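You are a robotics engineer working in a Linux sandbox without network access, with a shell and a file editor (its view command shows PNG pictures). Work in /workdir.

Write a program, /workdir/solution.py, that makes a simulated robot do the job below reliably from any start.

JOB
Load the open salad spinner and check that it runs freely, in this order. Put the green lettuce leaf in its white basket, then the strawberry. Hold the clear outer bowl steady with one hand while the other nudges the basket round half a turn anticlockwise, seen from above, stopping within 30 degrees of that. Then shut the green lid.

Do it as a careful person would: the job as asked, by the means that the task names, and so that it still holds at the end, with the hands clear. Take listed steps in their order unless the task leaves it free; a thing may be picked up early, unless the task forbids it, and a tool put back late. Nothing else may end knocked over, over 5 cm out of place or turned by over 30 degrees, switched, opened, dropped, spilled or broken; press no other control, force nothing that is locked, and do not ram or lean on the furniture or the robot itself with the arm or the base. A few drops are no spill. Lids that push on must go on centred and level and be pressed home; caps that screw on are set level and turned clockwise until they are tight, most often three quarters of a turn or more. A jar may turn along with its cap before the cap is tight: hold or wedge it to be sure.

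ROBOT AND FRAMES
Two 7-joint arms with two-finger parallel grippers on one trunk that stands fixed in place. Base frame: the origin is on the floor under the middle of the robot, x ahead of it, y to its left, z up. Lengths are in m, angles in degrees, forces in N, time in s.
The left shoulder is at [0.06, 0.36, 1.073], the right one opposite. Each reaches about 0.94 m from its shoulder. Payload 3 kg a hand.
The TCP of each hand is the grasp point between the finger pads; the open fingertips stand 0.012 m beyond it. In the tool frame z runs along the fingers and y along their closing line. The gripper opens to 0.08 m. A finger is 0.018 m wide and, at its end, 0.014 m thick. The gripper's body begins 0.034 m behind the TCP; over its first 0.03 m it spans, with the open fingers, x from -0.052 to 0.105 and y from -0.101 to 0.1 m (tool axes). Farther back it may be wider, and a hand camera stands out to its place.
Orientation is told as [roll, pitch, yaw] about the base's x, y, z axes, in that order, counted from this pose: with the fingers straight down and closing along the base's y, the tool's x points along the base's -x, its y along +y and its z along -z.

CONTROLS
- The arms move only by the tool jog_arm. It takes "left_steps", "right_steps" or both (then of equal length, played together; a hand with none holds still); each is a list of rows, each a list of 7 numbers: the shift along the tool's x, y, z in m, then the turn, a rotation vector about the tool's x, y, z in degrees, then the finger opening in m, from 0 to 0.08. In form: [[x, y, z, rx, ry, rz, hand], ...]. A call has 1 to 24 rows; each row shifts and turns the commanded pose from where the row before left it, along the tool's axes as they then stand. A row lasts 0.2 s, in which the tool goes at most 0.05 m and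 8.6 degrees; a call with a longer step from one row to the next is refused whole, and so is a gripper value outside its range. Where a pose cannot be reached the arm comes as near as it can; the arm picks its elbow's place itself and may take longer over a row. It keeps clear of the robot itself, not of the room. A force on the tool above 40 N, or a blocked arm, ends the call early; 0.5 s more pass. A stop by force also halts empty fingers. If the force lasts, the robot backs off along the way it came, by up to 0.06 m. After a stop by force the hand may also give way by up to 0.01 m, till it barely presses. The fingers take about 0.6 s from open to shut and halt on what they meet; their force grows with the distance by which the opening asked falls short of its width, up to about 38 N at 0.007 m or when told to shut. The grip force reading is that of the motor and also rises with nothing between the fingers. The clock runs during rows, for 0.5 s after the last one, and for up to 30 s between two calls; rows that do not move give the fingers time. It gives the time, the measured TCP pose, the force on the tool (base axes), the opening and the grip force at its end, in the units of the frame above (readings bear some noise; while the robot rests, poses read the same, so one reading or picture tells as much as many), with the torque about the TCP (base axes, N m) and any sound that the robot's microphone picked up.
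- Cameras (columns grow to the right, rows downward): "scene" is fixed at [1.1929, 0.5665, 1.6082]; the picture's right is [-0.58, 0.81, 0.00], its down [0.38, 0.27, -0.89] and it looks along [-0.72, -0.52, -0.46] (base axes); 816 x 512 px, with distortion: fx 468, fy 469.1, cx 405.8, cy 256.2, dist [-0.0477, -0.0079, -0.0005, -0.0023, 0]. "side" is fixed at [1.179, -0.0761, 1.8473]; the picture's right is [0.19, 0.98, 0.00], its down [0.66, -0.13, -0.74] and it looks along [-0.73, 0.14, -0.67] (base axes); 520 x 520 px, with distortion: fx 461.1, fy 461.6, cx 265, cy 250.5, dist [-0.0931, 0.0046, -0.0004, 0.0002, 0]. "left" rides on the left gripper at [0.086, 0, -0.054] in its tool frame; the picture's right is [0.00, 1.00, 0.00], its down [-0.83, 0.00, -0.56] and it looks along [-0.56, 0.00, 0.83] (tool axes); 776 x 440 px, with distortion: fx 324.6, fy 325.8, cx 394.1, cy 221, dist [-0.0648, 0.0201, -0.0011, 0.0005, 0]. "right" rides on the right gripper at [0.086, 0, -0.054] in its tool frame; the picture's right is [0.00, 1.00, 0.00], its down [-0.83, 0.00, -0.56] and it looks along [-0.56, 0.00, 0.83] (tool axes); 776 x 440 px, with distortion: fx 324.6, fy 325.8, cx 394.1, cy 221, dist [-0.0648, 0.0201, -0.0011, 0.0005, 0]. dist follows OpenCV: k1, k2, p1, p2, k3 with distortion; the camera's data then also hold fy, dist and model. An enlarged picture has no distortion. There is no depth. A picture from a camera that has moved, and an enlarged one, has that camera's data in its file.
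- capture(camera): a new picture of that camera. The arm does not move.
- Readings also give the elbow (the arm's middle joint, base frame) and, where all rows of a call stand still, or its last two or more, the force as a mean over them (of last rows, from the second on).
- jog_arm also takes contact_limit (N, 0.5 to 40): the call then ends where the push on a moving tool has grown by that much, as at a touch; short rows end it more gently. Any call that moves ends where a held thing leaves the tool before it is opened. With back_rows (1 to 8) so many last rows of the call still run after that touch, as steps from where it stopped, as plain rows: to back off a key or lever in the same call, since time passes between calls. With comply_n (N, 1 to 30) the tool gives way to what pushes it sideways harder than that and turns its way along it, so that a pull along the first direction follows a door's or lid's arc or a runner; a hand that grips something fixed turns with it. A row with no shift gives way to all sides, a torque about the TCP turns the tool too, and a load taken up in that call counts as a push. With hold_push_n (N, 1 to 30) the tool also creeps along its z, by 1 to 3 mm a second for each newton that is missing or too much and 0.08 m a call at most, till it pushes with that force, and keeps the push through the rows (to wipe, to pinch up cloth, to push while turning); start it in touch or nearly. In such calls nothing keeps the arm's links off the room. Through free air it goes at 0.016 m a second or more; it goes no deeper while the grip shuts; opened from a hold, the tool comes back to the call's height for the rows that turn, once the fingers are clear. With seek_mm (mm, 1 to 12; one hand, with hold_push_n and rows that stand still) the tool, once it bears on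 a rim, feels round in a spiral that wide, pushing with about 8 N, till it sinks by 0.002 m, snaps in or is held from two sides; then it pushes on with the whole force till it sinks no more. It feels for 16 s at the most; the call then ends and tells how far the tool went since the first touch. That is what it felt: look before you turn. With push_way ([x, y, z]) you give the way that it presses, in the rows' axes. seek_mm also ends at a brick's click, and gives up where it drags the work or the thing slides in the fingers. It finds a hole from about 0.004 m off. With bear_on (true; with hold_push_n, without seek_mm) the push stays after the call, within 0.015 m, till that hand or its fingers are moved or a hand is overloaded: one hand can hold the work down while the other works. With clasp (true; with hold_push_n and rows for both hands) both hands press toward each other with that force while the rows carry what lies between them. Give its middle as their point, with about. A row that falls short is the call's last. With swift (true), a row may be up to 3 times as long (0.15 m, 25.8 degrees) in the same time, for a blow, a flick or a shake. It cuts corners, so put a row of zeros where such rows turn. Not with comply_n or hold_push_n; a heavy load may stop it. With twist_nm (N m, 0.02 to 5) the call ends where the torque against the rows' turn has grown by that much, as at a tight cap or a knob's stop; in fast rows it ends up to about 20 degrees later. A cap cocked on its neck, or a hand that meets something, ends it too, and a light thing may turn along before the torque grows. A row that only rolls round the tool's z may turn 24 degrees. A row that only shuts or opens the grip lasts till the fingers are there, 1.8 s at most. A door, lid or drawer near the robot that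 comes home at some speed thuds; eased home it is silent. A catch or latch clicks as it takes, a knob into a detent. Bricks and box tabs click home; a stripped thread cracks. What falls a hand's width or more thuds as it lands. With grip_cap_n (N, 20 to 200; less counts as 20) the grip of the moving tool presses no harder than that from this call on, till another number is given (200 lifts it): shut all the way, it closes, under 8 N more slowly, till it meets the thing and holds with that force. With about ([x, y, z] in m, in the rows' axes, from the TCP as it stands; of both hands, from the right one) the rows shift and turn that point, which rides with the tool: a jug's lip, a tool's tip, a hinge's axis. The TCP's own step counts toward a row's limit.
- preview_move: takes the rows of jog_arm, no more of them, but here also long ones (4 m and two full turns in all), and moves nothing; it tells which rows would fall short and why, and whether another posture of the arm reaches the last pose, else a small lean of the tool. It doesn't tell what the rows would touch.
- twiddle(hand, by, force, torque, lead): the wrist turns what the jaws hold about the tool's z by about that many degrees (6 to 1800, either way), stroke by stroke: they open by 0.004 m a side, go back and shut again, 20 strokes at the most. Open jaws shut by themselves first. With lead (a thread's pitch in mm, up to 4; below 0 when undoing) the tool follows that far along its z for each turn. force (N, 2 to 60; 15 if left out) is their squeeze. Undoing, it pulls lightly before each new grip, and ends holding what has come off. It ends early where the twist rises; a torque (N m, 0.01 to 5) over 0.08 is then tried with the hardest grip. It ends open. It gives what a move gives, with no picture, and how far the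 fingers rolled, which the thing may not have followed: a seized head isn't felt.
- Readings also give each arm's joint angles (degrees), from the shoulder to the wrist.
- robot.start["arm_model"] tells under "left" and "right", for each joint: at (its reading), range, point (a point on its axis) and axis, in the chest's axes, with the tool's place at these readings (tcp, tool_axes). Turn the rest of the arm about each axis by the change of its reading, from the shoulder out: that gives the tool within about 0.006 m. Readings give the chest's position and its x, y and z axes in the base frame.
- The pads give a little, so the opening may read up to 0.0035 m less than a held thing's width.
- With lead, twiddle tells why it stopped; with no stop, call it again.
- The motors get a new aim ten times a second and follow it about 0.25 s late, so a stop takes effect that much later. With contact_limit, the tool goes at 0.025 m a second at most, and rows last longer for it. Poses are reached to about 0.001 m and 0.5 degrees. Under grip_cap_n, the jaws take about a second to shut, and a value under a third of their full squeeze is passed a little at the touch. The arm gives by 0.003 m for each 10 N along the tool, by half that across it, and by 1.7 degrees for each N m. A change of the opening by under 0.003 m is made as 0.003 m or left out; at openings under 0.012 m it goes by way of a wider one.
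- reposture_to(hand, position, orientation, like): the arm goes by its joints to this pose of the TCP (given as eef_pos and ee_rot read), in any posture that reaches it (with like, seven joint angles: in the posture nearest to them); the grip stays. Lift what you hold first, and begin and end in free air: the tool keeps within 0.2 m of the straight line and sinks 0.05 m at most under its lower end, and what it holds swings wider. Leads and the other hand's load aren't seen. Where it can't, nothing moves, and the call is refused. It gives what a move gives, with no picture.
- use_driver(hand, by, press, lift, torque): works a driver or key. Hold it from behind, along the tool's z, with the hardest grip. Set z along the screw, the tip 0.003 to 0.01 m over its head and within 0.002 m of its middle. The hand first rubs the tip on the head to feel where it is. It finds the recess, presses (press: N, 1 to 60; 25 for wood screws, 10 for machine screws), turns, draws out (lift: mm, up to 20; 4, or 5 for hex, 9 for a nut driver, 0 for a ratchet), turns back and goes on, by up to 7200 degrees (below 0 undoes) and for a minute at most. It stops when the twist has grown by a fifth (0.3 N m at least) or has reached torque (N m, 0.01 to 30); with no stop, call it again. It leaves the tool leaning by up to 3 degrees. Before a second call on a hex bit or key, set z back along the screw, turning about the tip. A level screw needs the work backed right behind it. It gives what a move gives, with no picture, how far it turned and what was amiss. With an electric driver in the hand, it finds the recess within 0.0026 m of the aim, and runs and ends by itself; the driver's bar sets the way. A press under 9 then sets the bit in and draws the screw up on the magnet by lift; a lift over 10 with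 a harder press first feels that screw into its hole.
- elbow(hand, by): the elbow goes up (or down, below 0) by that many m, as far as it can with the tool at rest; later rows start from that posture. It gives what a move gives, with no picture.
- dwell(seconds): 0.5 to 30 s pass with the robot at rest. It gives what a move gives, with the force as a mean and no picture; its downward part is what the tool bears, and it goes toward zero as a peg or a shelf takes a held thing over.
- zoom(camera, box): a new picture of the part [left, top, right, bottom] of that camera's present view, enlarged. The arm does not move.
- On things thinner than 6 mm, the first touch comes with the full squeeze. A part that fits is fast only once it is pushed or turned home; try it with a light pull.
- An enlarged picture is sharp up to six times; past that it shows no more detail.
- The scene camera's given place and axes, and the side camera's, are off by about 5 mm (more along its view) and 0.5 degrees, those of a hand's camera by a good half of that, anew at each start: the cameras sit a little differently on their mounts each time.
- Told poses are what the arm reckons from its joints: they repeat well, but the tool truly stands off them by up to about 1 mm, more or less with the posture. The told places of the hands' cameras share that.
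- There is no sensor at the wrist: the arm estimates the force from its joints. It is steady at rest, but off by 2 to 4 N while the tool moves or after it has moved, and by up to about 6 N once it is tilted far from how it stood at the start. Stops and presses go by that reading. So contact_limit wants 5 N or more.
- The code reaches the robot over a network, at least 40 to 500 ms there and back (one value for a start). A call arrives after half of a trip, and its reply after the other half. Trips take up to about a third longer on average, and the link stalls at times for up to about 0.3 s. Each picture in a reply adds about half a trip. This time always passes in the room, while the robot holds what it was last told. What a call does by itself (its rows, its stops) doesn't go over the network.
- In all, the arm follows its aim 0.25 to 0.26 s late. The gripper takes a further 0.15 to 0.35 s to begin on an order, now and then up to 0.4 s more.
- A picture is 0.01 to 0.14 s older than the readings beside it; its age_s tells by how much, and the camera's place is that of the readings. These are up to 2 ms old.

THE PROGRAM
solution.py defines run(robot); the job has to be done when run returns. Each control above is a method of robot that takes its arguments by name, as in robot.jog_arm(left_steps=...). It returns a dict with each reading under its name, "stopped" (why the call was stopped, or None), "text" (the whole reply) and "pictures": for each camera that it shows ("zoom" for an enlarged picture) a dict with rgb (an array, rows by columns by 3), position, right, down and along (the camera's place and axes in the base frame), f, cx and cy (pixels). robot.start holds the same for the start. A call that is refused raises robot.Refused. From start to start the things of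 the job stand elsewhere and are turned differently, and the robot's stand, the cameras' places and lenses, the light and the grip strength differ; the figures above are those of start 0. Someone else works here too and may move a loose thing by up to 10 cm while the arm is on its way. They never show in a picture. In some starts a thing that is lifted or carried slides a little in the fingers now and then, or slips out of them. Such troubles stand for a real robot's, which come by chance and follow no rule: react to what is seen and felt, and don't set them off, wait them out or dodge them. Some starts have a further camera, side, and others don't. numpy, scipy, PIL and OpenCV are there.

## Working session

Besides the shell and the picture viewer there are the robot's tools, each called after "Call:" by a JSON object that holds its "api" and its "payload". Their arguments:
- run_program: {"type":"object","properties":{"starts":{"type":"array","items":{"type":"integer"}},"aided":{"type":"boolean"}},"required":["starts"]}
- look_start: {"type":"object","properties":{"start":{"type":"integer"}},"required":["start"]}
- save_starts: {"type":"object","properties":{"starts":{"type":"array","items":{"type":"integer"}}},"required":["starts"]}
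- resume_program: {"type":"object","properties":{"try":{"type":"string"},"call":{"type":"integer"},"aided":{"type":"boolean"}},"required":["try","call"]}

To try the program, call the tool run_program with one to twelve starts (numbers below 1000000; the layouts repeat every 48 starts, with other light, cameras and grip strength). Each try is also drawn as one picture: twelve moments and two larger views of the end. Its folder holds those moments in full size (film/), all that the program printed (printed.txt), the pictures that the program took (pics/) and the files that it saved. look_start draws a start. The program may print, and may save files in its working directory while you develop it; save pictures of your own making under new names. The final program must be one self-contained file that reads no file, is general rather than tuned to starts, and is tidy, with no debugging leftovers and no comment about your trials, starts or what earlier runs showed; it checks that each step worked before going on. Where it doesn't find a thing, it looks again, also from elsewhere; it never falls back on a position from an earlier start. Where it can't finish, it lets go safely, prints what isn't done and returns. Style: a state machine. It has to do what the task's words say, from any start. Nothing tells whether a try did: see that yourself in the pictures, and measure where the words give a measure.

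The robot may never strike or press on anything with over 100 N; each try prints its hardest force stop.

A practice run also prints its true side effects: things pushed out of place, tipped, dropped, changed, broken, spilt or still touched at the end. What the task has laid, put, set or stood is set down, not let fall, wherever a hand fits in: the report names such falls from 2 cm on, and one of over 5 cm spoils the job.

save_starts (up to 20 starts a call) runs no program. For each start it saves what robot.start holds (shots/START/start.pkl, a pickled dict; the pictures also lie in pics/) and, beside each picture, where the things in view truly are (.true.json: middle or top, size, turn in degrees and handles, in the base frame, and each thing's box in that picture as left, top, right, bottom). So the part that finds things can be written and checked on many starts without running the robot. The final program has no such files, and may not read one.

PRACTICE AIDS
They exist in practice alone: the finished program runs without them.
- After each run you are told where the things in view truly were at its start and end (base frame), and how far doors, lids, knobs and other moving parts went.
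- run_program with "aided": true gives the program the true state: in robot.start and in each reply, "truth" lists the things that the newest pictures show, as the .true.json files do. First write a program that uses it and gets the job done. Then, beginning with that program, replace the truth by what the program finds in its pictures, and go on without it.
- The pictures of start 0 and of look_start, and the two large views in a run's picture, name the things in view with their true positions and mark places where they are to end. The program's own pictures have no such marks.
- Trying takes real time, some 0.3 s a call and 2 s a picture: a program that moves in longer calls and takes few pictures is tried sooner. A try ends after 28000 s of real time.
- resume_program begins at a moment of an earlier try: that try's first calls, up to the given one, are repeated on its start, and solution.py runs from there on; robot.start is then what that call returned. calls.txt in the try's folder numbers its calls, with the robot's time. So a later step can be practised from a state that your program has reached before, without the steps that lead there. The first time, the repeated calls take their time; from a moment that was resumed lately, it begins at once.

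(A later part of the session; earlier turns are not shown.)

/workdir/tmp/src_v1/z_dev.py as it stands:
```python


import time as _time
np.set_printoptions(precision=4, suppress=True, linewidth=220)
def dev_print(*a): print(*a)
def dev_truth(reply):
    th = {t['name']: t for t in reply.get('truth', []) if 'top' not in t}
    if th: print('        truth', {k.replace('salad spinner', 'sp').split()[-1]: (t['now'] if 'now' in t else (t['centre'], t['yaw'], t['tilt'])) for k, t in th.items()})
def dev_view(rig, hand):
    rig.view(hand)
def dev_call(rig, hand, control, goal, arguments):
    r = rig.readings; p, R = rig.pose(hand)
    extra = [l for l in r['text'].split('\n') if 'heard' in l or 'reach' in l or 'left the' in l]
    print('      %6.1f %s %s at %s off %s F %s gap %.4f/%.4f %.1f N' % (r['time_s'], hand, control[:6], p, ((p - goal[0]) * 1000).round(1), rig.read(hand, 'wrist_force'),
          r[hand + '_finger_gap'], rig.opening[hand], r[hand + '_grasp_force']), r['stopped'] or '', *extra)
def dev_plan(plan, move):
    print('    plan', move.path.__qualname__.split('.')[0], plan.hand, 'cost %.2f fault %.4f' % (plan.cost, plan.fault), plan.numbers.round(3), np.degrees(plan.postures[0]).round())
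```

```bash
cd /workdir && cat src/f_job.py && cat src/z_dev.py && cat build.py && cat show.sh
```

```text
# ---------------------------------------------------------------- the job

OTHER = {"left": "right", "right": "left"}
TOUCH = 6.0                           # N: what stops a guarded move
GENTLE = 0.9                          # N: the least grip on food
PATIENCE = 12                         # how many troubles the job may meet
LOOKOUTS = [(hand, outward) for outward in (0, -30, 35) for hand in HANDS]


class Job:
    """A state machine: each state does one step, checks it, and gives the next state."""

    def __init__(self, robot):
        self.rig = Rig(robot)
        self.rng = np.random.default_rng(0)
        self.views = self.rig.first_views
        self.spinner = None
        self.lying = {}               # where each food was last seen on the counter
        self.clear_spots = []         # places on the counter that are known to be free of other things
        self.grasp = None             # the plan by which the food in hand was taken
        self.holder = None            # the hand on the bowl's rim
        self.next_plan = None         # what one state has planned for the next
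        self.way_out = {}             # for each hand that is among things, the poses that lead out
        self.loaded = []
        self.contents = self.contents_at_first = None
        self.turned = 0.0
        self.lid_shut = False
        self.troubles = 0

    def run(self):
        state = self.survey
        while state:
            dev_state(self, state)  # dev
            try:
                state = state()
            except (Trouble, self.rig.robot.Refused) as trouble:
                print(f"{state.__name__}: {trouble}")
                self.troubles += 1
                state = self.recover if self.troubles <= PATIENCE else self.give_up if state != self.give_up else None
        undone = [f"putting the {food.name} in the basket" for food in (LEAF, BERRY) if food not in self.loaded]
        undone += ["turning the basket"] * self.needs_turn + ["shutting the lid"] * (not self.lid_shut)
        print("Not done: " + ", ".join(undone) + "." if undone else "The job is done.")
        dev_end(self)  # dev

    @property
    def food(self):
        """The food whose turn it is."""
        return next((food for food in (LEAF, BERRY) if food not in self.loaded), None)

    @property
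    def needs_turn(self):
        return bool(abs(self.turned - np.pi) > rad(15))

    # ------------------------------------------------------------ moving

    def world(self, hand, other_postures=None, without=None):
        other = self.rig.arms[OTHER[hand]]
        outline = other.outline(self.rig.posture(other.hand) if other_postures is None else other_postures)
        lying = [ball for food, seen in self.lying.items() if food is not without for ball in food.balls(seen)]
        return World(self.rig.arms[hand], outline, self.spinner, lying, self.clear_spots)

    def plan(self, hand, move, beside=None, present=None, without=None):
        """The best plan for a move, with the other arm at rest or in the postures beside."""
        world = self.world(hand, resting(self.rig.arms[OTHER[hand]]) if beside is None else beside, without)
        plan = search(world, move, self.rig.posture(hand) if present is None else present, self.rng)
        dev_plan(plan, move)  # dev
        return plan

    def adapt(self, plan, move, without=None):
        """A plan like this one that suits the move as it now is."""
        world, present = self.world(plan.hand, without=without), self.rig.posture(plan.hand)
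        same = assess(world, move, plan.numbers[None], present[None], present, 8)[0]
        if same.fault > plan.fault + 0.001:
            same = min(same, refine(world, move, [same], present, self.rng, 0.03), key=lambda plan: plan.rank)
        dev_plan(same, move)  # dev
        return same

    def travel(self, hand, goal):
        """Take an arm through free air to a posture."""
        start = self.rig.posture(hand)
        if effort(goal - start) < 0.02:
            return
        load = self.food.length / 2 if self.carries(hand) else 0.0
        chain = route(self.world(hand), start, goal, self.rng, self.rig.opening[hand], load)
        if chain is None:
            raise Trouble(f"no clear way for the {hand} arm")
        for a, b in zip(chain, chain[1:]):
            for q in np.linspace(a, b, int(effort(b - a) / 0.8) + 2)[1:]:
                self.rig.swing(hand, q)
                self.check_load()

    def park(self, hand):
        self.travel(hand, resting(self.rig.arms[hand]))

    def begin(self, plan, make_move, look, without=None):
        """Go to a plan's start and look from there, till what is seen no longer changes it much.  Gives the plan."""
        for _ in range(4):
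            if not plan.usable:
                raise Trouble(f"the {plan.hand} hand has no room for it")
            self.travel(plan.hand, plan.postures[0])
            look(plan.hand)
            plan = self.adapt(plan, make_move(), without)
            if plan.usable and effort(plan.postures[0] - self.rig.posture(plan.hand)) < 0.1:
                return plan
        raise Trouble("things keep moving")

    def enter(self, plan, first, last, short=0.0):
        """Go along a part of a plan, noting the way back.  A touch may stop the hand that much short of its end."""
        positions, rots = plan.positions[:last + 1], plan.rots[:last + 1]
        why = self.rig.jog(plan.hand, positions[first:], rots[first:], contact_limit=TOUCH)
        left = norm(positions - self.rig.told[plan.hand][0])
        passed = max(np.argmin(left), 1)
        self.way_out[plan.hand] = positions[passed - 1::-1], rots[passed - 1::-1]
        if why and left[-1] > short:
            raise Trouble(why)

    def withdraw(self, hand):
        """Back a hand out along the way it came."""
        if hand in self.way_out:
            self.rig.move(hand, *self.way_out.pop(hand), step=0.015)

    def let_go(self, hand):
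        self.rig.grip(hand, self.rig.read(hand, "finger_gap") + 0.012)
        if self.carries(hand):
            self.grasp = None
        self.withdraw(hand)

    def carries(self, hand):
        return self.grasp is not None and self.grasp.hand == hand

    def squeeze(self, hand, food):
        """Close on soft food a millimetre at a time, till a light touch holds it."""
        for opening in food.width + 0.001 * np.arange(4, -4, -1):
            self.rig.grip(hand, opening + 0.004)      # the jaws make no steps under 0.003
            if self.rig.grip(hand, opening) > GENTLE:
                return

    def still_carries(self):
        """Whether the food is in hand.  Where a light touch does not hold it, the fingers shut on it."""
        hand = self.grasp.hand
        if not (self.rig.read(hand, "grasp_force") > GENTLE / 2
                or any(self.rig.grip(hand, self.rig.opening[hand]) > GENTLE / 2 for _ in range(2))):
            self.rig.grip(hand, 0.0)
        if self.rig.read(hand, "finger_gap") < 0.006:
            self.grasp = None
        return self.grasp is not None

    def check_load(self):
        if self.grasp and not self.still_carries():
            raise Trouble(f"the {self.food.name} has slipped out")

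    def check_pinch(self, *_):
        if not 0.001 < self.rig.read(self.holder, "finger_gap") < 0.008:
            raise Trouble("the bowl is not held")

    # ------------------------------------------------------------ looking

    def look_at(self, target, distances, slant):
        """A picture of a place, from whichever hand can get one."""
        for hand in sorted(HANDS, key=lambda hand: norm(self.rig.pose(hand)[0] - target)):
            plan = self.plan(hand, looking(target, self.spinner, distances, slant))
            if plan.rank < 8:
                self.park(OTHER[hand])
                self.travel(hand, plan.postures[0])
                return self.rig.view(hand)
        return None

    def set_spinner(self, spinner):
        if spinner is None:
            raise Trouble("the spinner is not where it was")
        self.spinner = spinner
        dev_spinner(spinner)  # dev

    def check_ring(self, hand):
        self.set_spinner(centre_on_ring(self.rig.view(hand), self.spinner))

    def check_tab(self, hand):
        self.set_spinner(face_by_lid(self.rig.view(hand), self.spinner))

    def check_food(self, hand):
        """Set the food's place right from a close picture."""
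        food, before = self.food, self.lying[self.food]
        seen = [s for s in sightings(self.rig.view(hand), food, self.spinner) if norm(s.position - before.position) < 0.15]
        if not seen:
            raise Trouble(f"the {food.name} is not where it was")
        seen = max(seen, key=lambda s: s.weight)
        self.note(food, replace(seen, axis=before.axis + wrap(2 * (seen.axis - before.axis)) / 2))

    def note(self, food, seen):
        self.lying[food] = seen
        self.clear_spots.append(seen.position)
        dev_food(food, seen)  # dev

    # ------------------------------------------------------------ states

    def survey(self):
        """Find the spinner, and the food as far as it shows."""
        for hand, outward in [(None, None)] + LOOKOUTS:
            if hand:
                self.park(OTHER[hand])
                self.travel(hand, resting(self.rig.arms[hand], outward))
                self.views.append(self.rig.view(hand))
            spinner, score = find_spinner(self.views)
            dev_print("    spinner score %.2f" % score)  # dev
            if score > 0.5 or self.spinner is None:
                self.set_spinner(spinner)
            if score > 1.0:
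                break
        else:
            raise Trouble("the open spinner is nowhere to be seen")
        self.lying = {}
        for food in (LEAF, BERRY):
            if food not in self.loaded and not (self.grasp and food is self.food):
                seen = find_food(self.views, food, spinner)
                if seen and seen.eyes > 1:
                    self.note(food, seen)
        return self.choose

    def choose(self):
        if self.grasp:
            return self.place
        if self.food:
            return self.pick if self.food in self.lying else self.seek
        if not self.contents:
            return self.inspect
        if self.needs_turn:
            return self.hold
        return self.retire if self.lid_shut else self.shut

    def seek(self):
        """Look for the food from above, all round the spinner and in it."""
        food, centre = self.food, self.spinner.centre + COUNTER_Z * Z
        views = self.rig.fixed_views()
        hint = find_food(self.views + views, food, self.spinner)
        ahead = np.arctan2(centre[1], centre[0])
        sides = sorted((centre + far * heading(ahead + side) for side in (-np.pi / 2, np.pi / 2) for far in (0.25, 0.45)),
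                       key=lambda spot: self.spinner.to_lid(spot))
        for target in ([hint.position] * 2 if hint else []) + sides + [centre - 0.2 * heading(ahead), centre + 0.2 * heading(ahead)]:
            view = self.look_at(target, (0.4, 0.55), rad(35))
            views += [view] if view else []
            seen = find_food(views, food, self.spinner)
            if seen and (seen.eyes > 1 or any(s.weight > 0.6 for s in view and sightings(view, food, self.spinner) or ())):
                self.note(food, seen)
                return self.pick
        self.inspect()
        if food not in self.loaded:
            raise Trouble(f"the {food.name} is nowhere to be seen")
        return self.choose

    def grasping(self):
        return grasping(self.food, self.lying[self.food])

    def placing(self, grasp):
        taken = [self.contents.length_of(food) for food in self.loaded]
        return placing(self.food, self.spinner, grasp.numbers[1], taken)

    def pick(self):
        """Take the food with the hand that can best take it and put it in."""
        food, options = self.food, []
        for hand in sorted(HANDS, key=lambda hand: norm(self.rig.arms[hand].shoulder - self.lying[food].position)):
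            grasp = self.plan(hand, self.grasping(), without=food)
            if grasp.usable:
                options.append((grasp, self.plan(hand, self.placing(grasp), present=grasp.postures[0], without=food)))
                if sum(plan.rank for plan in options[-1]) < 6:
                    break
        if not options:
            raise Trouble(f"the {food.name} is out of reach")
        grasp, place = min(options, key=lambda pair: 2 * pair[0].rank + pair[1].rank)
        hand = grasp.hand
        self.park(OTHER[hand])
        self.rig.grip(hand, self.grasping().opening)
        grasp = self.begin(grasp, self.grasping, self.check_food, food)
        aim = self.lying[food]
        self.enter(grasp, 0, 3)
        self.check_food(hand)
        if norm(self.lying[food].position - aim.position) > 0.009 or abs(self.lying[food].axis - aim.axis) > rad(15):
            raise Trouble(f"the {food.name} has been moved")
        self.enter(grasp, 4, 5, short=0.004)
        self.squeeze(hand, food)
        del self.lying[food]
        self.grasp, self.next_plan = grasp, place
        self.check_load()
        self.withdraw(hand)
        self.check_load()
        return self.place

    def place(self):
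        """Lower the food into the basket and let go of it there."""
        grasp, hand = self.grasp, self.grasp.hand
        plan, self.next_plan = self.next_plan or self.plan(hand, self.placing(grasp)), None
        plan = self.begin(plan, lambda: self.placing(grasp), self.check_ring)
        self.enter(plan, 0, 6, short=0.015)
        dev_view(self.rig, hand)  # dev
        self.let_go(hand)
        return self.inspect

    def inspect(self):
        """Look into the basket: what lies in it, and how far it has gone round."""
        view = self.look_at(self.spinner.centre + FLOOR_Z * Z, (0.28, 0.42), rad(22))
        self.set_spinner(view and centre_on_ring(view, self.spinner))
        self.set_spinner(face_by_lid(view, self.spinner) or self.spinner)
        self.contents = Contents(view, self.spinner)
        self.loaded = [food for food in (LEAF, BERRY) if self.contents.holds(food)]
        if not self.food:
            self.contents_at_first = self.contents_at_first or self.contents
            self.turned = self.contents.turned_since(self.contents_at_first, self.turned)
        dev_contents(self, self.contents)  # dev
        return self.choose

    def plan_both(self, holder):
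        """Plans for one hand to hold the bowl and the other to nudge the basket, clear of each other."""
        hands, moves, samples = (holder, OTHER[holder]), (holding(self.spinner), nudging(self.spinner)), []
        for hand, move in zip(hands, moves):
            world = self.world(hand, resting(self.rig.arms[OTHER[hand]]))
            samples.append(sample(world, move, self.rig.posture(hand), self.rng)[:250])
        nudgers = np.array([self.rig.arms[hands[1]].outline(plan.postures[[2, 5]]) for plan in samples[1]])
        costs = np.array([plan.cost + 150 * plan.fault for plan in samples[1]])

        def together(hold):
            room = (to_spheres(nudgers[..., :3], self.rig.arms[holder].outline(hold.postures[-1])) - nudgers[..., 3]).min(1)
            return hold.cost + 150 * hold.fault + (costs + 80 * (0.05 - room).clip(0)).min()

        nudge = self.plan(hands[1], moves[1], min(samples[0], key=together).postures[-1])
        return self.plan(holder, moves[0], nudge.postures[[0, 2, 5]]), nudge

    def hold(self):
        """Pinch the rim of the outer bowl."""
        hold, nudge = min(map(self.plan_both, HANDS), key=lambda pair: pair[0].rank + pair[1].rank)
        self.holder, self.next_plan = hold.hand, nudge
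        self.park(nudge.hand)
        self.rig.grip(hold.hand, holding(self.spinner).opening)
        hold = self.begin(hold, lambda: holding(self.spinner), self.check_ring)
        self.enter(hold, 0, 3, short=0.002)
        self.rig.grip(hold.hand, 0.0)
        self.check_pinch()
        self.check_ring(hold.hand)
        return self.nudge

    def nudge(self):
        """Take the basket round in short strokes, watched by the hand that holds the bowl."""
        hand, self.contents = self.next_plan.hand, None
        self.rig.grip(hand, 0.0)
        plan = self.begin(self.next_plan, lambda: nudging(self.spinner), self.check_pinch)
        self.enter(plan, 0, 1)
        self.way_out[hand] = plan.positions[1::-1], plan.rots[1::-1]
        spot, rot = plan.positions[2], plan.rots[2]
        touched = self.rig.jog(hand, [spot - 0.005 * Z], [rot], step=0.002, contact_limit=5)
        height = self.rig.told[hand][0][2] - spot[2]
        if not touched or height > 0.004:
            raise Trouble("the basket's ring was not felt")
        self.rig.move(hand, [spot + 0.012 * Z], [rot])
        spot = spot + (min(height, 0.001) - 0.0012) * Z
        for _ in range(12):
            missing = np.pi - self.turned
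            if abs(missing) < rad(8):
                break
            stroke = np.clip(missing, -STROKE, STROKE)
            swings = turn(Z, STROKE / 2 + stroke * np.linspace(-0.5, 0.5, 11))
            arc, rots = self.spinner.centre + swings @ (spot - self.spinner.centre), swings @ rot
            self.rig.move(hand, arc[[5, 0, 0, 0, 0]] + np.outer((0.012, 0.012, 0.003, 0, 0), Z), rots[[5, 0, 0, 0, 0]])
            self.turned += stroke
            self.rig.move(hand, arc, rots)
            self.rig.move(hand, arc[-1] + np.outer((0.003, 0.012), Z), rots[[-1, -1]])
            self.check_pinch()
            seen = Contents(self.rig.view(self.holder), self.spinner)
            self.turned = seen.turned_since(self.contents_at_first, self.turned)
            dev_contents(self, seen)  # dev
        else:
            raise Trouble("the basket does not follow")
        self.next_plan = None
        self.withdraw(hand)
        self.let_go(self.holder)
        return self.inspect

    def shutting(self):
        return shutting(self.spinner, (0.0, rad(40)))

    def shut(self):
        """Lead the lid down by its tab, and ease it home."""
        plan = min((self.plan(hand, self.shutting()) for hand in HANDS), key=lambda plan: plan.rank)
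        hand = plan.hand
        self.park(OTHER[hand])
        self.rig.grip(hand, self.shutting().opening)
        plan = self.begin(plan, self.shutting, self.check_tab)
        self.enter(plan, 0, 2)
        self.rig.grip(hand, TAB_WIDTH + 0.004)
        if self.rig.grip(hand, TAB_WIDTH - 0.002) < 2:
            raise Trouble("the lid's tab is not between the fingers")
        dev_view(self.rig, hand)  # dev
        if not self.rig.jog(hand, plan.positions[3:-2], plan.rots[3:-2], step=0.012):
            dev_view(self.rig, hand)  # dev
            self.rig.jog(hand, [plan.positions[-2] - 0.003 * Z], [plan.rots[-2]], step=0.003, contact_limit=TOUCH)
        dev_view(self.rig, hand)  # dev
        position, rot = self.rig.told[hand]
        self.way_out[hand] = [position - 0.05 * rot[:, 2]], [rot]
        self.spinner = replace(self.spinner, lid=0.0)
        self.let_go(hand)
        return self.check_lid

    def check_lid(self):
        views = self.rig.fixed_views() + [self.rig.view(hand) for hand in HANDS]
        self.spinner = replace(self.spinner, lid=lid_angle(views, self.spinner))
        view = self.look_at(self.spinner.centre + HINGE_Z * Z, (0.3, 0.45), rad(45))
        self.spinner = replace(self.spinner, lid=lid_angle(views + [view] * bool(view), self.spinner))
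        dev_print("    lid angle", np.degrees(self.spinner.lid))  # dev
        self.lid_shut = self.spinner.lid < rad(4)
        if not self.lid_shut:
            self.troubles += 1
        return self.choose if self.troubles <= PATIENCE else self.give_up

    def retire(self):
        for hand in HANDS:
            self.park(hand)

    def free_hands(self):
        """Get the hands out of whatever they were doing.  Food that is held stays in hand."""
        self.next_plan = None
        for hand in reversed(list(self.way_out)):
            if self.carries(hand) and self.still_carries():
                self.withdraw(hand)
            else:
                self.let_go(hand)
        if self.grasp:
            self.still_carries()

    def recover(self):
        """Free the hands and take stock again."""
        self.free_hands()
        if self.spinner.lid != LID_OPEN:
            return self.check_lid
        self.views = self.rig.fixed_views() + [self.rig.view(hand) for hand in HANDS]
        return self.survey

    def give_up(self):
        """Put back what is in hand, and clear away."""
        self.free_hands()
        if self.grasp:
            self.travel(self.grasp.hand, self.grasp.postures[0])
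            self.enter(self.grasp, 0, 5, short=0.03)
            self.let_go(self.grasp.hand)
        return self.retire()


def run(robot):
    Job(robot).run()


np.set_printoptions(precision=4, suppress=True, linewidth=220)
_T = {}; _LOG = []
def dev_print(*a): print(*a)
def dev_state(job, state):
    if not _T: dev_truth(job.rig.robot.start)
    _LOG.append(state.__name__); print('STATE', state.__name__, job.rig.readings['time_s'])
def dev_end(job):
    print(' ' * 1900); print('STATES', ' '.join(s for s in _LOG if s != 'choose'), '| troubles', job.troubles)
def dev_truth(reply):
    th = {t['name']: t for t in reply.get('truth', []) if 'top' not in t}
    out = []
    for k, t in th.items():
        if k in ('lettuce leaf', 'strawberry', 'salad spinner'): v = (t['centre'], t['yaw'], t['tilt'])
        elif k in ('salad spinner basket', 'salad spinner lid'): v = t['now']
        else: continue
        if k not in _T or _T[k]['v'] != v: out.append('%s %s' % (k.split()[-1], v))
        _T[k] = dict(t, v=v)
    if out: print('        truth', ' | '.join(out))
def dev_spinner(sp):
    if 'salad spinner basket' in _T and 'salad spinner lid' in _T:
        c = np.array(_T['salad spinner basket']['pivot']); h = np.array(_T['salad spinner lid']['pivot']) - c
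        print('    spinner', sp.centre[:2], '%.1f' % np.degrees(sp.facing), 'ERR', ((sp.centre - c)[:2] * 1000).round(1), '%.1f' % np.degrees(wrap(sp.facing - np.arctan2(h[1], h[0]))))
    else: print('    spinner', sp.centre[:2], '%.1f' % np.degrees(sp.facing))
def dev_food(food, seen):
    t = _T.get(food.name)
    print('    food', food.name, seen.position[:2], '%.0f w %.2f eyes %d' % (np.degrees(seen.axis), seen.weight, seen.eyes),
          *(['ERR', ((seen.position - t['centre'])[:2] * 1000).round(1), '%.0f' % ((food is LEAF) * np.degrees(wrap(2 * (seen.axis - rad(t['yaw'] + 90)))) / 2)] if t else []))
def dev_contents(job, c):
    print('    contents', ['%.2f' % m.sum() for m in c.maps.values()], 'turned %.0f' % np.degrees(job.turned), 'true', _T.get('salad spinner basket', {}).get('now'))
def dev_view(rig, hand):
    rig.view(hand)
def dev_call(rig, hand, control, goal, arguments):
    r = rig.readings; p, R = rig.pose(hand)
    extra = [l for l in r['text'].split('\n') if 'heard' in l or 'reach' in l]
    print('      %6.1f %s %s at %s off %s F %s gap %.4f/%.4f %.1f N' % (r['time_s'], hand, control[:6], p, ((p - goal[0]) * 1000).round(1), rig.read(hand, 'wrist_force'),
          r[hand + '_finger_gap'], rig.opening[hand], r[hand + '_grasp_force']), (r['stopped'] or '')[:90], *extra)
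def dev_plan(plan, move):
    print('    plan', move.path.__qualname__.split('.')[0], plan.hand, 'cost %.2f fault %.4f' % (plan.cost, plan.fault), plan.numbers.round(3), np.degrees(plan.postures[0]).round())
import sys,glob,re
dev='final' not in sys.argv
fs=sorted(glob.glob('/workdir/src/*.py'))
s=''.join(open(f).read() for f in fs if dev or not f.endswith('z_dev.py'))
if not dev: s=''.join(l for l in s.splitlines(True) if not l.rstrip().endswith('# dev'))
open('/workdir/solution.py','w').write(s); compile(s,'s','exec'); print(len(s.splitlines()),'lines')
#!/bin/bash
# condensed log of a run
grep -v "repost" $1/printed.txt | grep -vE "^ +$|STATE choose" | awk '/jog_ar/ && !/stopped|heard|reach/ {next} {print}' | cut -c1-${2:-190}
```

```bash
cd /workdir && cat src/b_vision.py
```

```text
# ---------------------------------------------------------------- vision

# Where the dark pad meets the light finger, on the open finger at +y (tool frame).
PAD_EDGES = np.array([[[0.0062, 0.05074, 0.0072], [0.0062, 0.05082, -0.0036]],
                      [[0.0062, 0.04724, -0.0068], [0.0062, 0.04224, -0.0118]]])


class View:
    """One picture with its camera and the colour maps drawn from it."""

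    def __init__(self, picture, shift=0.0, fixed=False):
        self.position = np.asarray(picture["position"]) + shift
        self.axes = np.array([picture[k] for k in ("right", "down", "along")])
        self.focal = np.array([picture["f"], picture.get("fy", picture["f"])])
        self.middle = np.array([picture["cx"], picture["cy"]])
        self.dist = np.array(picture.get("dist", np.zeros(5)), float)
        self.fixed = fixed
        self.rgb = cv2.GaussianBlur(np.asarray(picture["rgb"], np.float32), (0, 0), 0.7)
        hue, saturation, value = cv2.split(cv2.cvtColor(self.rgb, cv2.COLOR_RGB2HSV))
        self.light = np.log(self.rgb.min(2) + 15)
        self.green = (np.clip((32 - np.abs(hue - 94)) / 6, 0, 1) * np.clip((saturation - 0.2) / 0.12, 0, 1)
                      * np.clip((value - 35) / 20, 0, 1))
        self.leafy = (np.abs(hue - 88) < 26) & (saturation > 0.3) & (value > 70)
        self.red = ((hue < 9) | (hue > 340)) & (saturation > 0.5) & (value > 50)

    def project(self, points):
        """Pixel places of points; those out of the lens's field land far outside the picture."""
        d = (points - self.position) @ self.axes.T
        depth = np.maximum(d[..., 2], 1e-3)
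        x, y = d[..., 0] / depth, d[..., 1] / depth
        r2 = np.minimum(x * x + y * y, 2.5)
        k1, k2, p1, p2, k3 = self.dist
        scale = 1 + r2 * (k1 + r2 * (k2 + r2 * k3))
        inside = r2 < 2.5
        bent = np.stack([x * scale + inside * (2 * p1 * x * y + p2 * (r2 + 2 * x * x)),
                         y * scale + inside * (2 * p2 * x * y + p1 * (r2 + 2 * y * y))], -1)
        return np.clip(self.middle + self.focal * bent, -2e4, 2e4)

    def rays(self, pixels):
        """Directions through pixels, of unit depth."""
        matrix = np.array([[self.focal[0], 0, self.middle[0]], [0, self.focal[1], self.middle[1]], [0, 0, 1]])
        flat = cv2.undistortPoints(np.asarray(pixels, float).reshape(-1, 1, 2), matrix, self.dist)[:, 0]
        return np.c_[flat, np.ones(len(flat))] @ self.axes

    def shows(self, pixels):
        return ((pixels > 1) & (pixels < np.array(self.light.shape[::-1]) - 2)).all(-1)

    @staticmethod
    def sample(image, pixels):
        return map_coordinates(image, [pixels[..., 1], pixels[..., 0]], output=np.float32, order=1, mode="nearest")

    def across(self, points, tangents):
        """Pixel places of points on a curve, and the curve's unit normals in the picture."""
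        pixels = self.project(points)
        way = unit(self.project(points + 1e-3 * tangents) - pixels)
        return pixels, np.stack([way[..., 1], -way[..., 0]], -1)

    def pixels_for(self, size, points):
        return np.maximum(size * self.focal[0] / norm(points - self.position), 1.5)[..., None]


def climb(score, start, spans, rounds, count=7):
    """The best point of score, by ever finer grids round the best one so far."""
    best, spans = np.array(start, float), np.array(spans, float)
    for _ in range(rounds):
        tried = best + grid(*(np.linspace(-s, s, count) for s in spans))
        values = score(tried)
        best, spans = tried[np.argmax(values)], spans * 3 / count
    return best, values.max()


def mount_error(picture, position, rot):
    """How far a hand's camera sits from its told place (tool axes), from the look of the open fingers."""
    view = View(picture)
    along = np.linspace(0, 1, 10)[:, None, None]
    edge = (PAD_EDGES[:, 0] + along * np.diff(PAD_EDGES, axis=1)[:, 0]).reshape(-1, 3)
    way = np.tile(unit(np.diff(PAD_EDGES, axis=1)[:, 0]), (10, 1))
    points, tangents = (np.r_[v, v * (1, -1, 1)] for v in (edge, way))
    side = np.sign(points[:, 1:2])

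    def score(shifts):
        pixels, normal = view.across(position + (points - shifts[:, None]) @ rot.T, tangents @ rot.T)
        step = (view.sample(view.light, pixels + 1.2 * side * normal)
                - view.sample(view.light, pixels - 1.2 * side * normal))
        return np.tanh(step / 0.6).mean(1)

    rough, _ = climb(score, np.zeros(3), [0.009] * 3, 1, count=31)
    shift, value = climb(score, rough, [0.0008] * 3, 3)
    return shift if value > 0.45 else np.zeros(3)


def ring_score(view, centres, width=0.0038):
    """How well a thin white ring shows round each of these axes."""
    a = np.linspace(0, 2 * np.pi, 72, endpoint=False)
    points = centres[:, None] + RING_R * heading(a) + RING_Z * Z
    pixels, normal = view.across(points, heading(a + np.pi / 2))
    aside = normal * view.pixels_for(width, points)
    on, before, after = (view.sample(view.light, pixels + k * aside) for k in (0, -1, 1))
    return (np.tanh((on - np.maximum(before, after)) / 0.25).clip(0) * view.shows(pixels)).mean(1)


def lid_score(view, centres, facings, angles, width=0.004):
    """How well the edge of a green disc shows, for each of these places of the lid."""
    hinge, radial, lateral, top = (v[..., None, :] for v in lid_frame(centres, facings, angles))
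    a = np.linspace(0.25, 2 * np.pi - 0.25, 48)[:, None]
    middle, out = hinge + HINGE_R * radial, np.cos(a) * radial + np.sin(a) * lateral
    sight = middle + LID_R * out - view.position
    face = -np.sign((sight * out).sum(-1) * (sight * top).sum(-1))[..., None]
    points = middle + LID_R * out + face * LID_HALF * top
    pixels, normal = view.across(points, np.cos(a) * lateral - np.sin(a) * radial)
    normal *= np.sign(((pixels - view.project(middle)) * normal).sum(-1))[..., None]
    score = 0
    for k in (0.5, 1.0):
        aside = k * normal * view.pixels_for(width, points)
        score = score + view.sample(view.green, pixels - aside) - view.sample(view.green, pixels + aside)
    return (score / 2 * view.shows(pixels)).mean(-1)


def fit_spinner(views, guess, span, swing):
    """The spinner's place near a guess that suits the pictures best, and its score."""
    def score(tried, width):
        centres = tried * (1, 1, 0)
        return sum((0.5 if view.fixed else 1.0) * (lid_score(view, centres, tried[:, 2], guess.lid, width)
                                                   + 2 * ring_score(view, centres)) for view in views)

    best, _ = climb(lambda t: score(t, span / 2), [*guess.centre[:2], guess.facing], [span, span, swing], 2)
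    best, value = climb(lambda t: score(t, 0.004), best, [span / 3, span / 3, swing / 3], 3)
    return Spinner(best * (1, 1, 0), wrap(best[2]), guess.lid), value


def find_spinner(views):
    """Search the whole workspace for the open spinner.  Gives it with its score."""
    hinge, radial, _, _ = lid_frame(np.zeros(3), 0.0, LID_OPEN)
    setback, _, height = hinge + HINGE_R * radial
    middles = grid(np.arange(0.1, 1.2, 0.02), np.arange(-1.0, 1.0, 0.02), [height])
    votes = sum(view.sample(view.green, view.project(middles)) * view.shows(view.project(middles)) for view in views)
    middles = middles[votes >= min(0.5 * votes.max(), 1.5)][:1500]
    facings = np.tile(np.linspace(-np.pi, np.pi, 30, endpoint=False), len(middles))
    centres = np.repeat(middles, 30, 0) * (1, 1, 0) - setback * heading(facings)
    scores = sum(lid_score(view, centres, facings, LID_OPEN, 0.025) for view in views)
    fits = []
    for _ in range(4):
        i = np.argmax(scores)
        fits.append(fit_spinner(views, Spinner(centres[i], facings[i]), 0.03, rad(10)))
        scores[norm(centres - centres[i]) < 0.06] = -np.inf
    return max(fits, key=lambda fit: fit[1])


def centre_on_ring(view, spinner):
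    """The spinner with its axis set right from a close picture, or None where the ring does not show there."""
    def score(tried):
        return ring_score(view, np.c_[tried, np.zeros(len(tried))])

    rough, _ = climb(score, spinner.centre[:2], [0.018] * 2, 1, count=25)
    best, value = climb(score, rough, [0.002] * 2, 3)
    dev_print("    ring score %.2f" % value)  # dev
    if value > 0.15 and norm(best - spinner.centre[:2]) < 0.015:
        return replace(spinner, centre=np.r_[best, 0])
    return None


def face_by_lid(view, spinner):
    """The spinner with its facing set right from a close picture, or None where the lid's edge does not show there."""
    (facing,), value = climb(lambda tried: lid_score(view, spinner.centre, tried[:, 0], spinner.lid),
                             [spinner.facing], [rad(5)], 2, count=21)
    dev_print("    lid score %.2f" % value)  # dev
    return replace(spinner, facing=facing) if value > 0.1 else None


@dataclass(frozen=True)
class Sighting:
    position: np.ndarray
    axis: float                       # the direction of the thing's length
    weight: float = 1.0
    eyes: int = 1                     # from how many places it was seen


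def hidden_by_lid(view, spinner):
    mask = np.zeros(view.light.shape, np.uint8)
    for part in spinner.outlines():
        part = part[(part - view.position) @ view.axes[2] > 0.01]
        if len(part) > 2:
            cv2.fillConvexPoly(mask, cv2.convexHull(view.project(part).astype(np.int32)), 1)
    return mask > 0


def sightings(view, food, spinner, ground=COUNTER_Z):
    """Patches of the picture that have this food's colour, and about its size if they lie on the ground."""
    hidden = hidden_by_lid(view, spinner)
    mask = (view.leafy & ~hidden if food is LEAF else view.red).astype(np.uint8)
    mask = cv2.morphologyEx(cv2.morphologyEx(mask, cv2.MORPH_CLOSE, np.ones((3, 3))), cv2.MORPH_OPEN, np.ones((2, 2)))
    count, labels, stats, _ = cv2.connectedComponentsWithStats(mask)
    near_lid = cv2.dilate(hidden.astype(np.uint8), np.ones((3, 3))) > 0
    found = []
    for label in np.flatnonzero(stats[:, cv2.CC_STAT_AREA] >= 20)[1:]:
        rows, columns = np.nonzero(labels == label)
        pixels = np.c_[columns, rows] - 0.5
        rays = view.rays(pixels)
        if unit(rays)[:, 2].max() > -0.05:
            continue
        depth = (ground + food.height / 2 - view.position[2]) / rays[:, 2]
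        if food is LEAF:
            points = view.position + depth[:, None] * rays
            position = np.average(points, 0, depth ** 3)
            spread, axes = np.linalg.eigh(np.cov(points[:, :2].T, aweights=depth ** 3))
            misfit = np.log(4 * np.sqrt(spread + 1e-9) / (food.width, food.length)) / (0.35, 0.25)
            axis = np.arctan2(axes[1, 1], axes[0, 1])
        else:
            solid = norm(rays) ** -3 / view.focal.prod()
            sight = unit(np.average(unit(rays), 0, solid))
            distance = (ground + food.height / 2 - view.position[2]) / sight[2]
            position, axis = view.position + distance * sight, 0.0
            outline = 4 * np.sqrt(np.linalg.eigvalsh(np.cov(unit(rays).T))[1:] + 1e-9)
            sizes = np.r_[2 * np.sqrt(solid.sum() / np.pi), outline] * distance
            misfit = np.log(sizes / (0.029, 0.027, 0.032)) / 0.3
        cut = near_lid[rows, columns].any() or not view.shows(pixels).all()
        weight = np.exp(-0.5 * (misfit ** 2).sum()) * (0.5 if cut else 1.0)
        if weight > 0.02 and position[0] > 0.1 and norm(position[:2]) < 1.25:
            found.append(Sighting(position, axis, weight))
    return found


def find_food(views, food, spinner):
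    """The place on the counter where most pictures agree that the food lies, or None."""
    seen = [(s, view) for view in views for s in sightings(view, food, spinner)
            if 0.1 < norm(s.position[:2] - spinner.centre[:2]) < 0.8]
    best = None
    for one, _ in seen:
        group = [(s, view) for s, view in seen if norm(s.position - one.position) < 0.04]
        eyes = len({tuple(view.position.round(1)) for _, view in group})
        support = sum(s.weight for s, _ in group) + 0.3 * (eyes - 1)
        if support > 0.3 and (best is None or support > best.weight):
            trust = np.array([s.weight * ((view.position - s.position)[2] / norm(view.position - s.position) ** 2) ** 2
                              * (0.3 if view.fixed else 1.0) for s, view in group])
            axis = np.angle(trust @ np.exp(2j * np.array([s.axis for s, _ in group]))) / 2
            best = Sighting(np.average([s.position for s, _ in group], 0, trust), axis, support, eyes)
    return best


class Contents:
    """What a picture from above shows in the basket, mapped by radius and bearing."""
    RADII, BEARINGS = np.arange(0.001, 0.088, 0.002), rad(np.arange(360.0))
    SPOTS = RADII[:, None, None] * heading(BEARINGS)
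    AREAS = RADII[:, None] * 0.002 * rad(1)

    def __init__(self, view, spinner):
        self.centre, self.maps = spinner.centre, {}
        for food, mask in ((LEAF, view.leafy & ~hidden_by_lid(view, spinner)), (BERRY, view.red)):
            pixels = view.project(spinner.centre + self.SPOTS + (FLOOR_Z + food.height / 2) * Z)
            share = view.sample(mask.astype(np.float32), pixels) * view.shows(pixels)
            self.maps[food] = share * self.AREAS / (np.pi / 4 * food.length * food.width)

    def holds(self, food):
        return self.maps[food].sum() > 0.25

    def length_of(self, food):
        """The two ends of the food's middle line."""
        spots, weights = self.SPOTS.reshape(-1, 3), self.maps[food].ravel()
        spread, axes = np.linalg.eigh(np.cov(spots.T, aweights=weights))
        return self.centre + np.average(spots, 0, weights) + np.outer((-1.5, 1.5), np.sqrt(spread[2]) * axes[:, 2])

    def turned_since(self, before, expected):
        """The angle near the expected one by which the contents have gone round, anticlockwise."""
        match = 0.1 * np.cos(self.BEARINGS - expected)
        for food, worth in ((LEAF, 1.0), (BERRY, 0.5)):
            now, then = (np.fft.rfft(np.sqrt(contents.maps[food])) for contents in (self, before))
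            match = match + worth * np.fft.irfft(now * then.conj()).sum(0)
        return expected + wrap(self.BEARINGS[np.argmax(match)] - expected)


def lid_angle(views, spinner):
    """How far the lid stands open."""
    angles = rad(np.arange(0, 106.0))
    return angles[np.argmax(sum(lid_score(view, spinner.centre, spinner.facing, angles) for view in views))]
```

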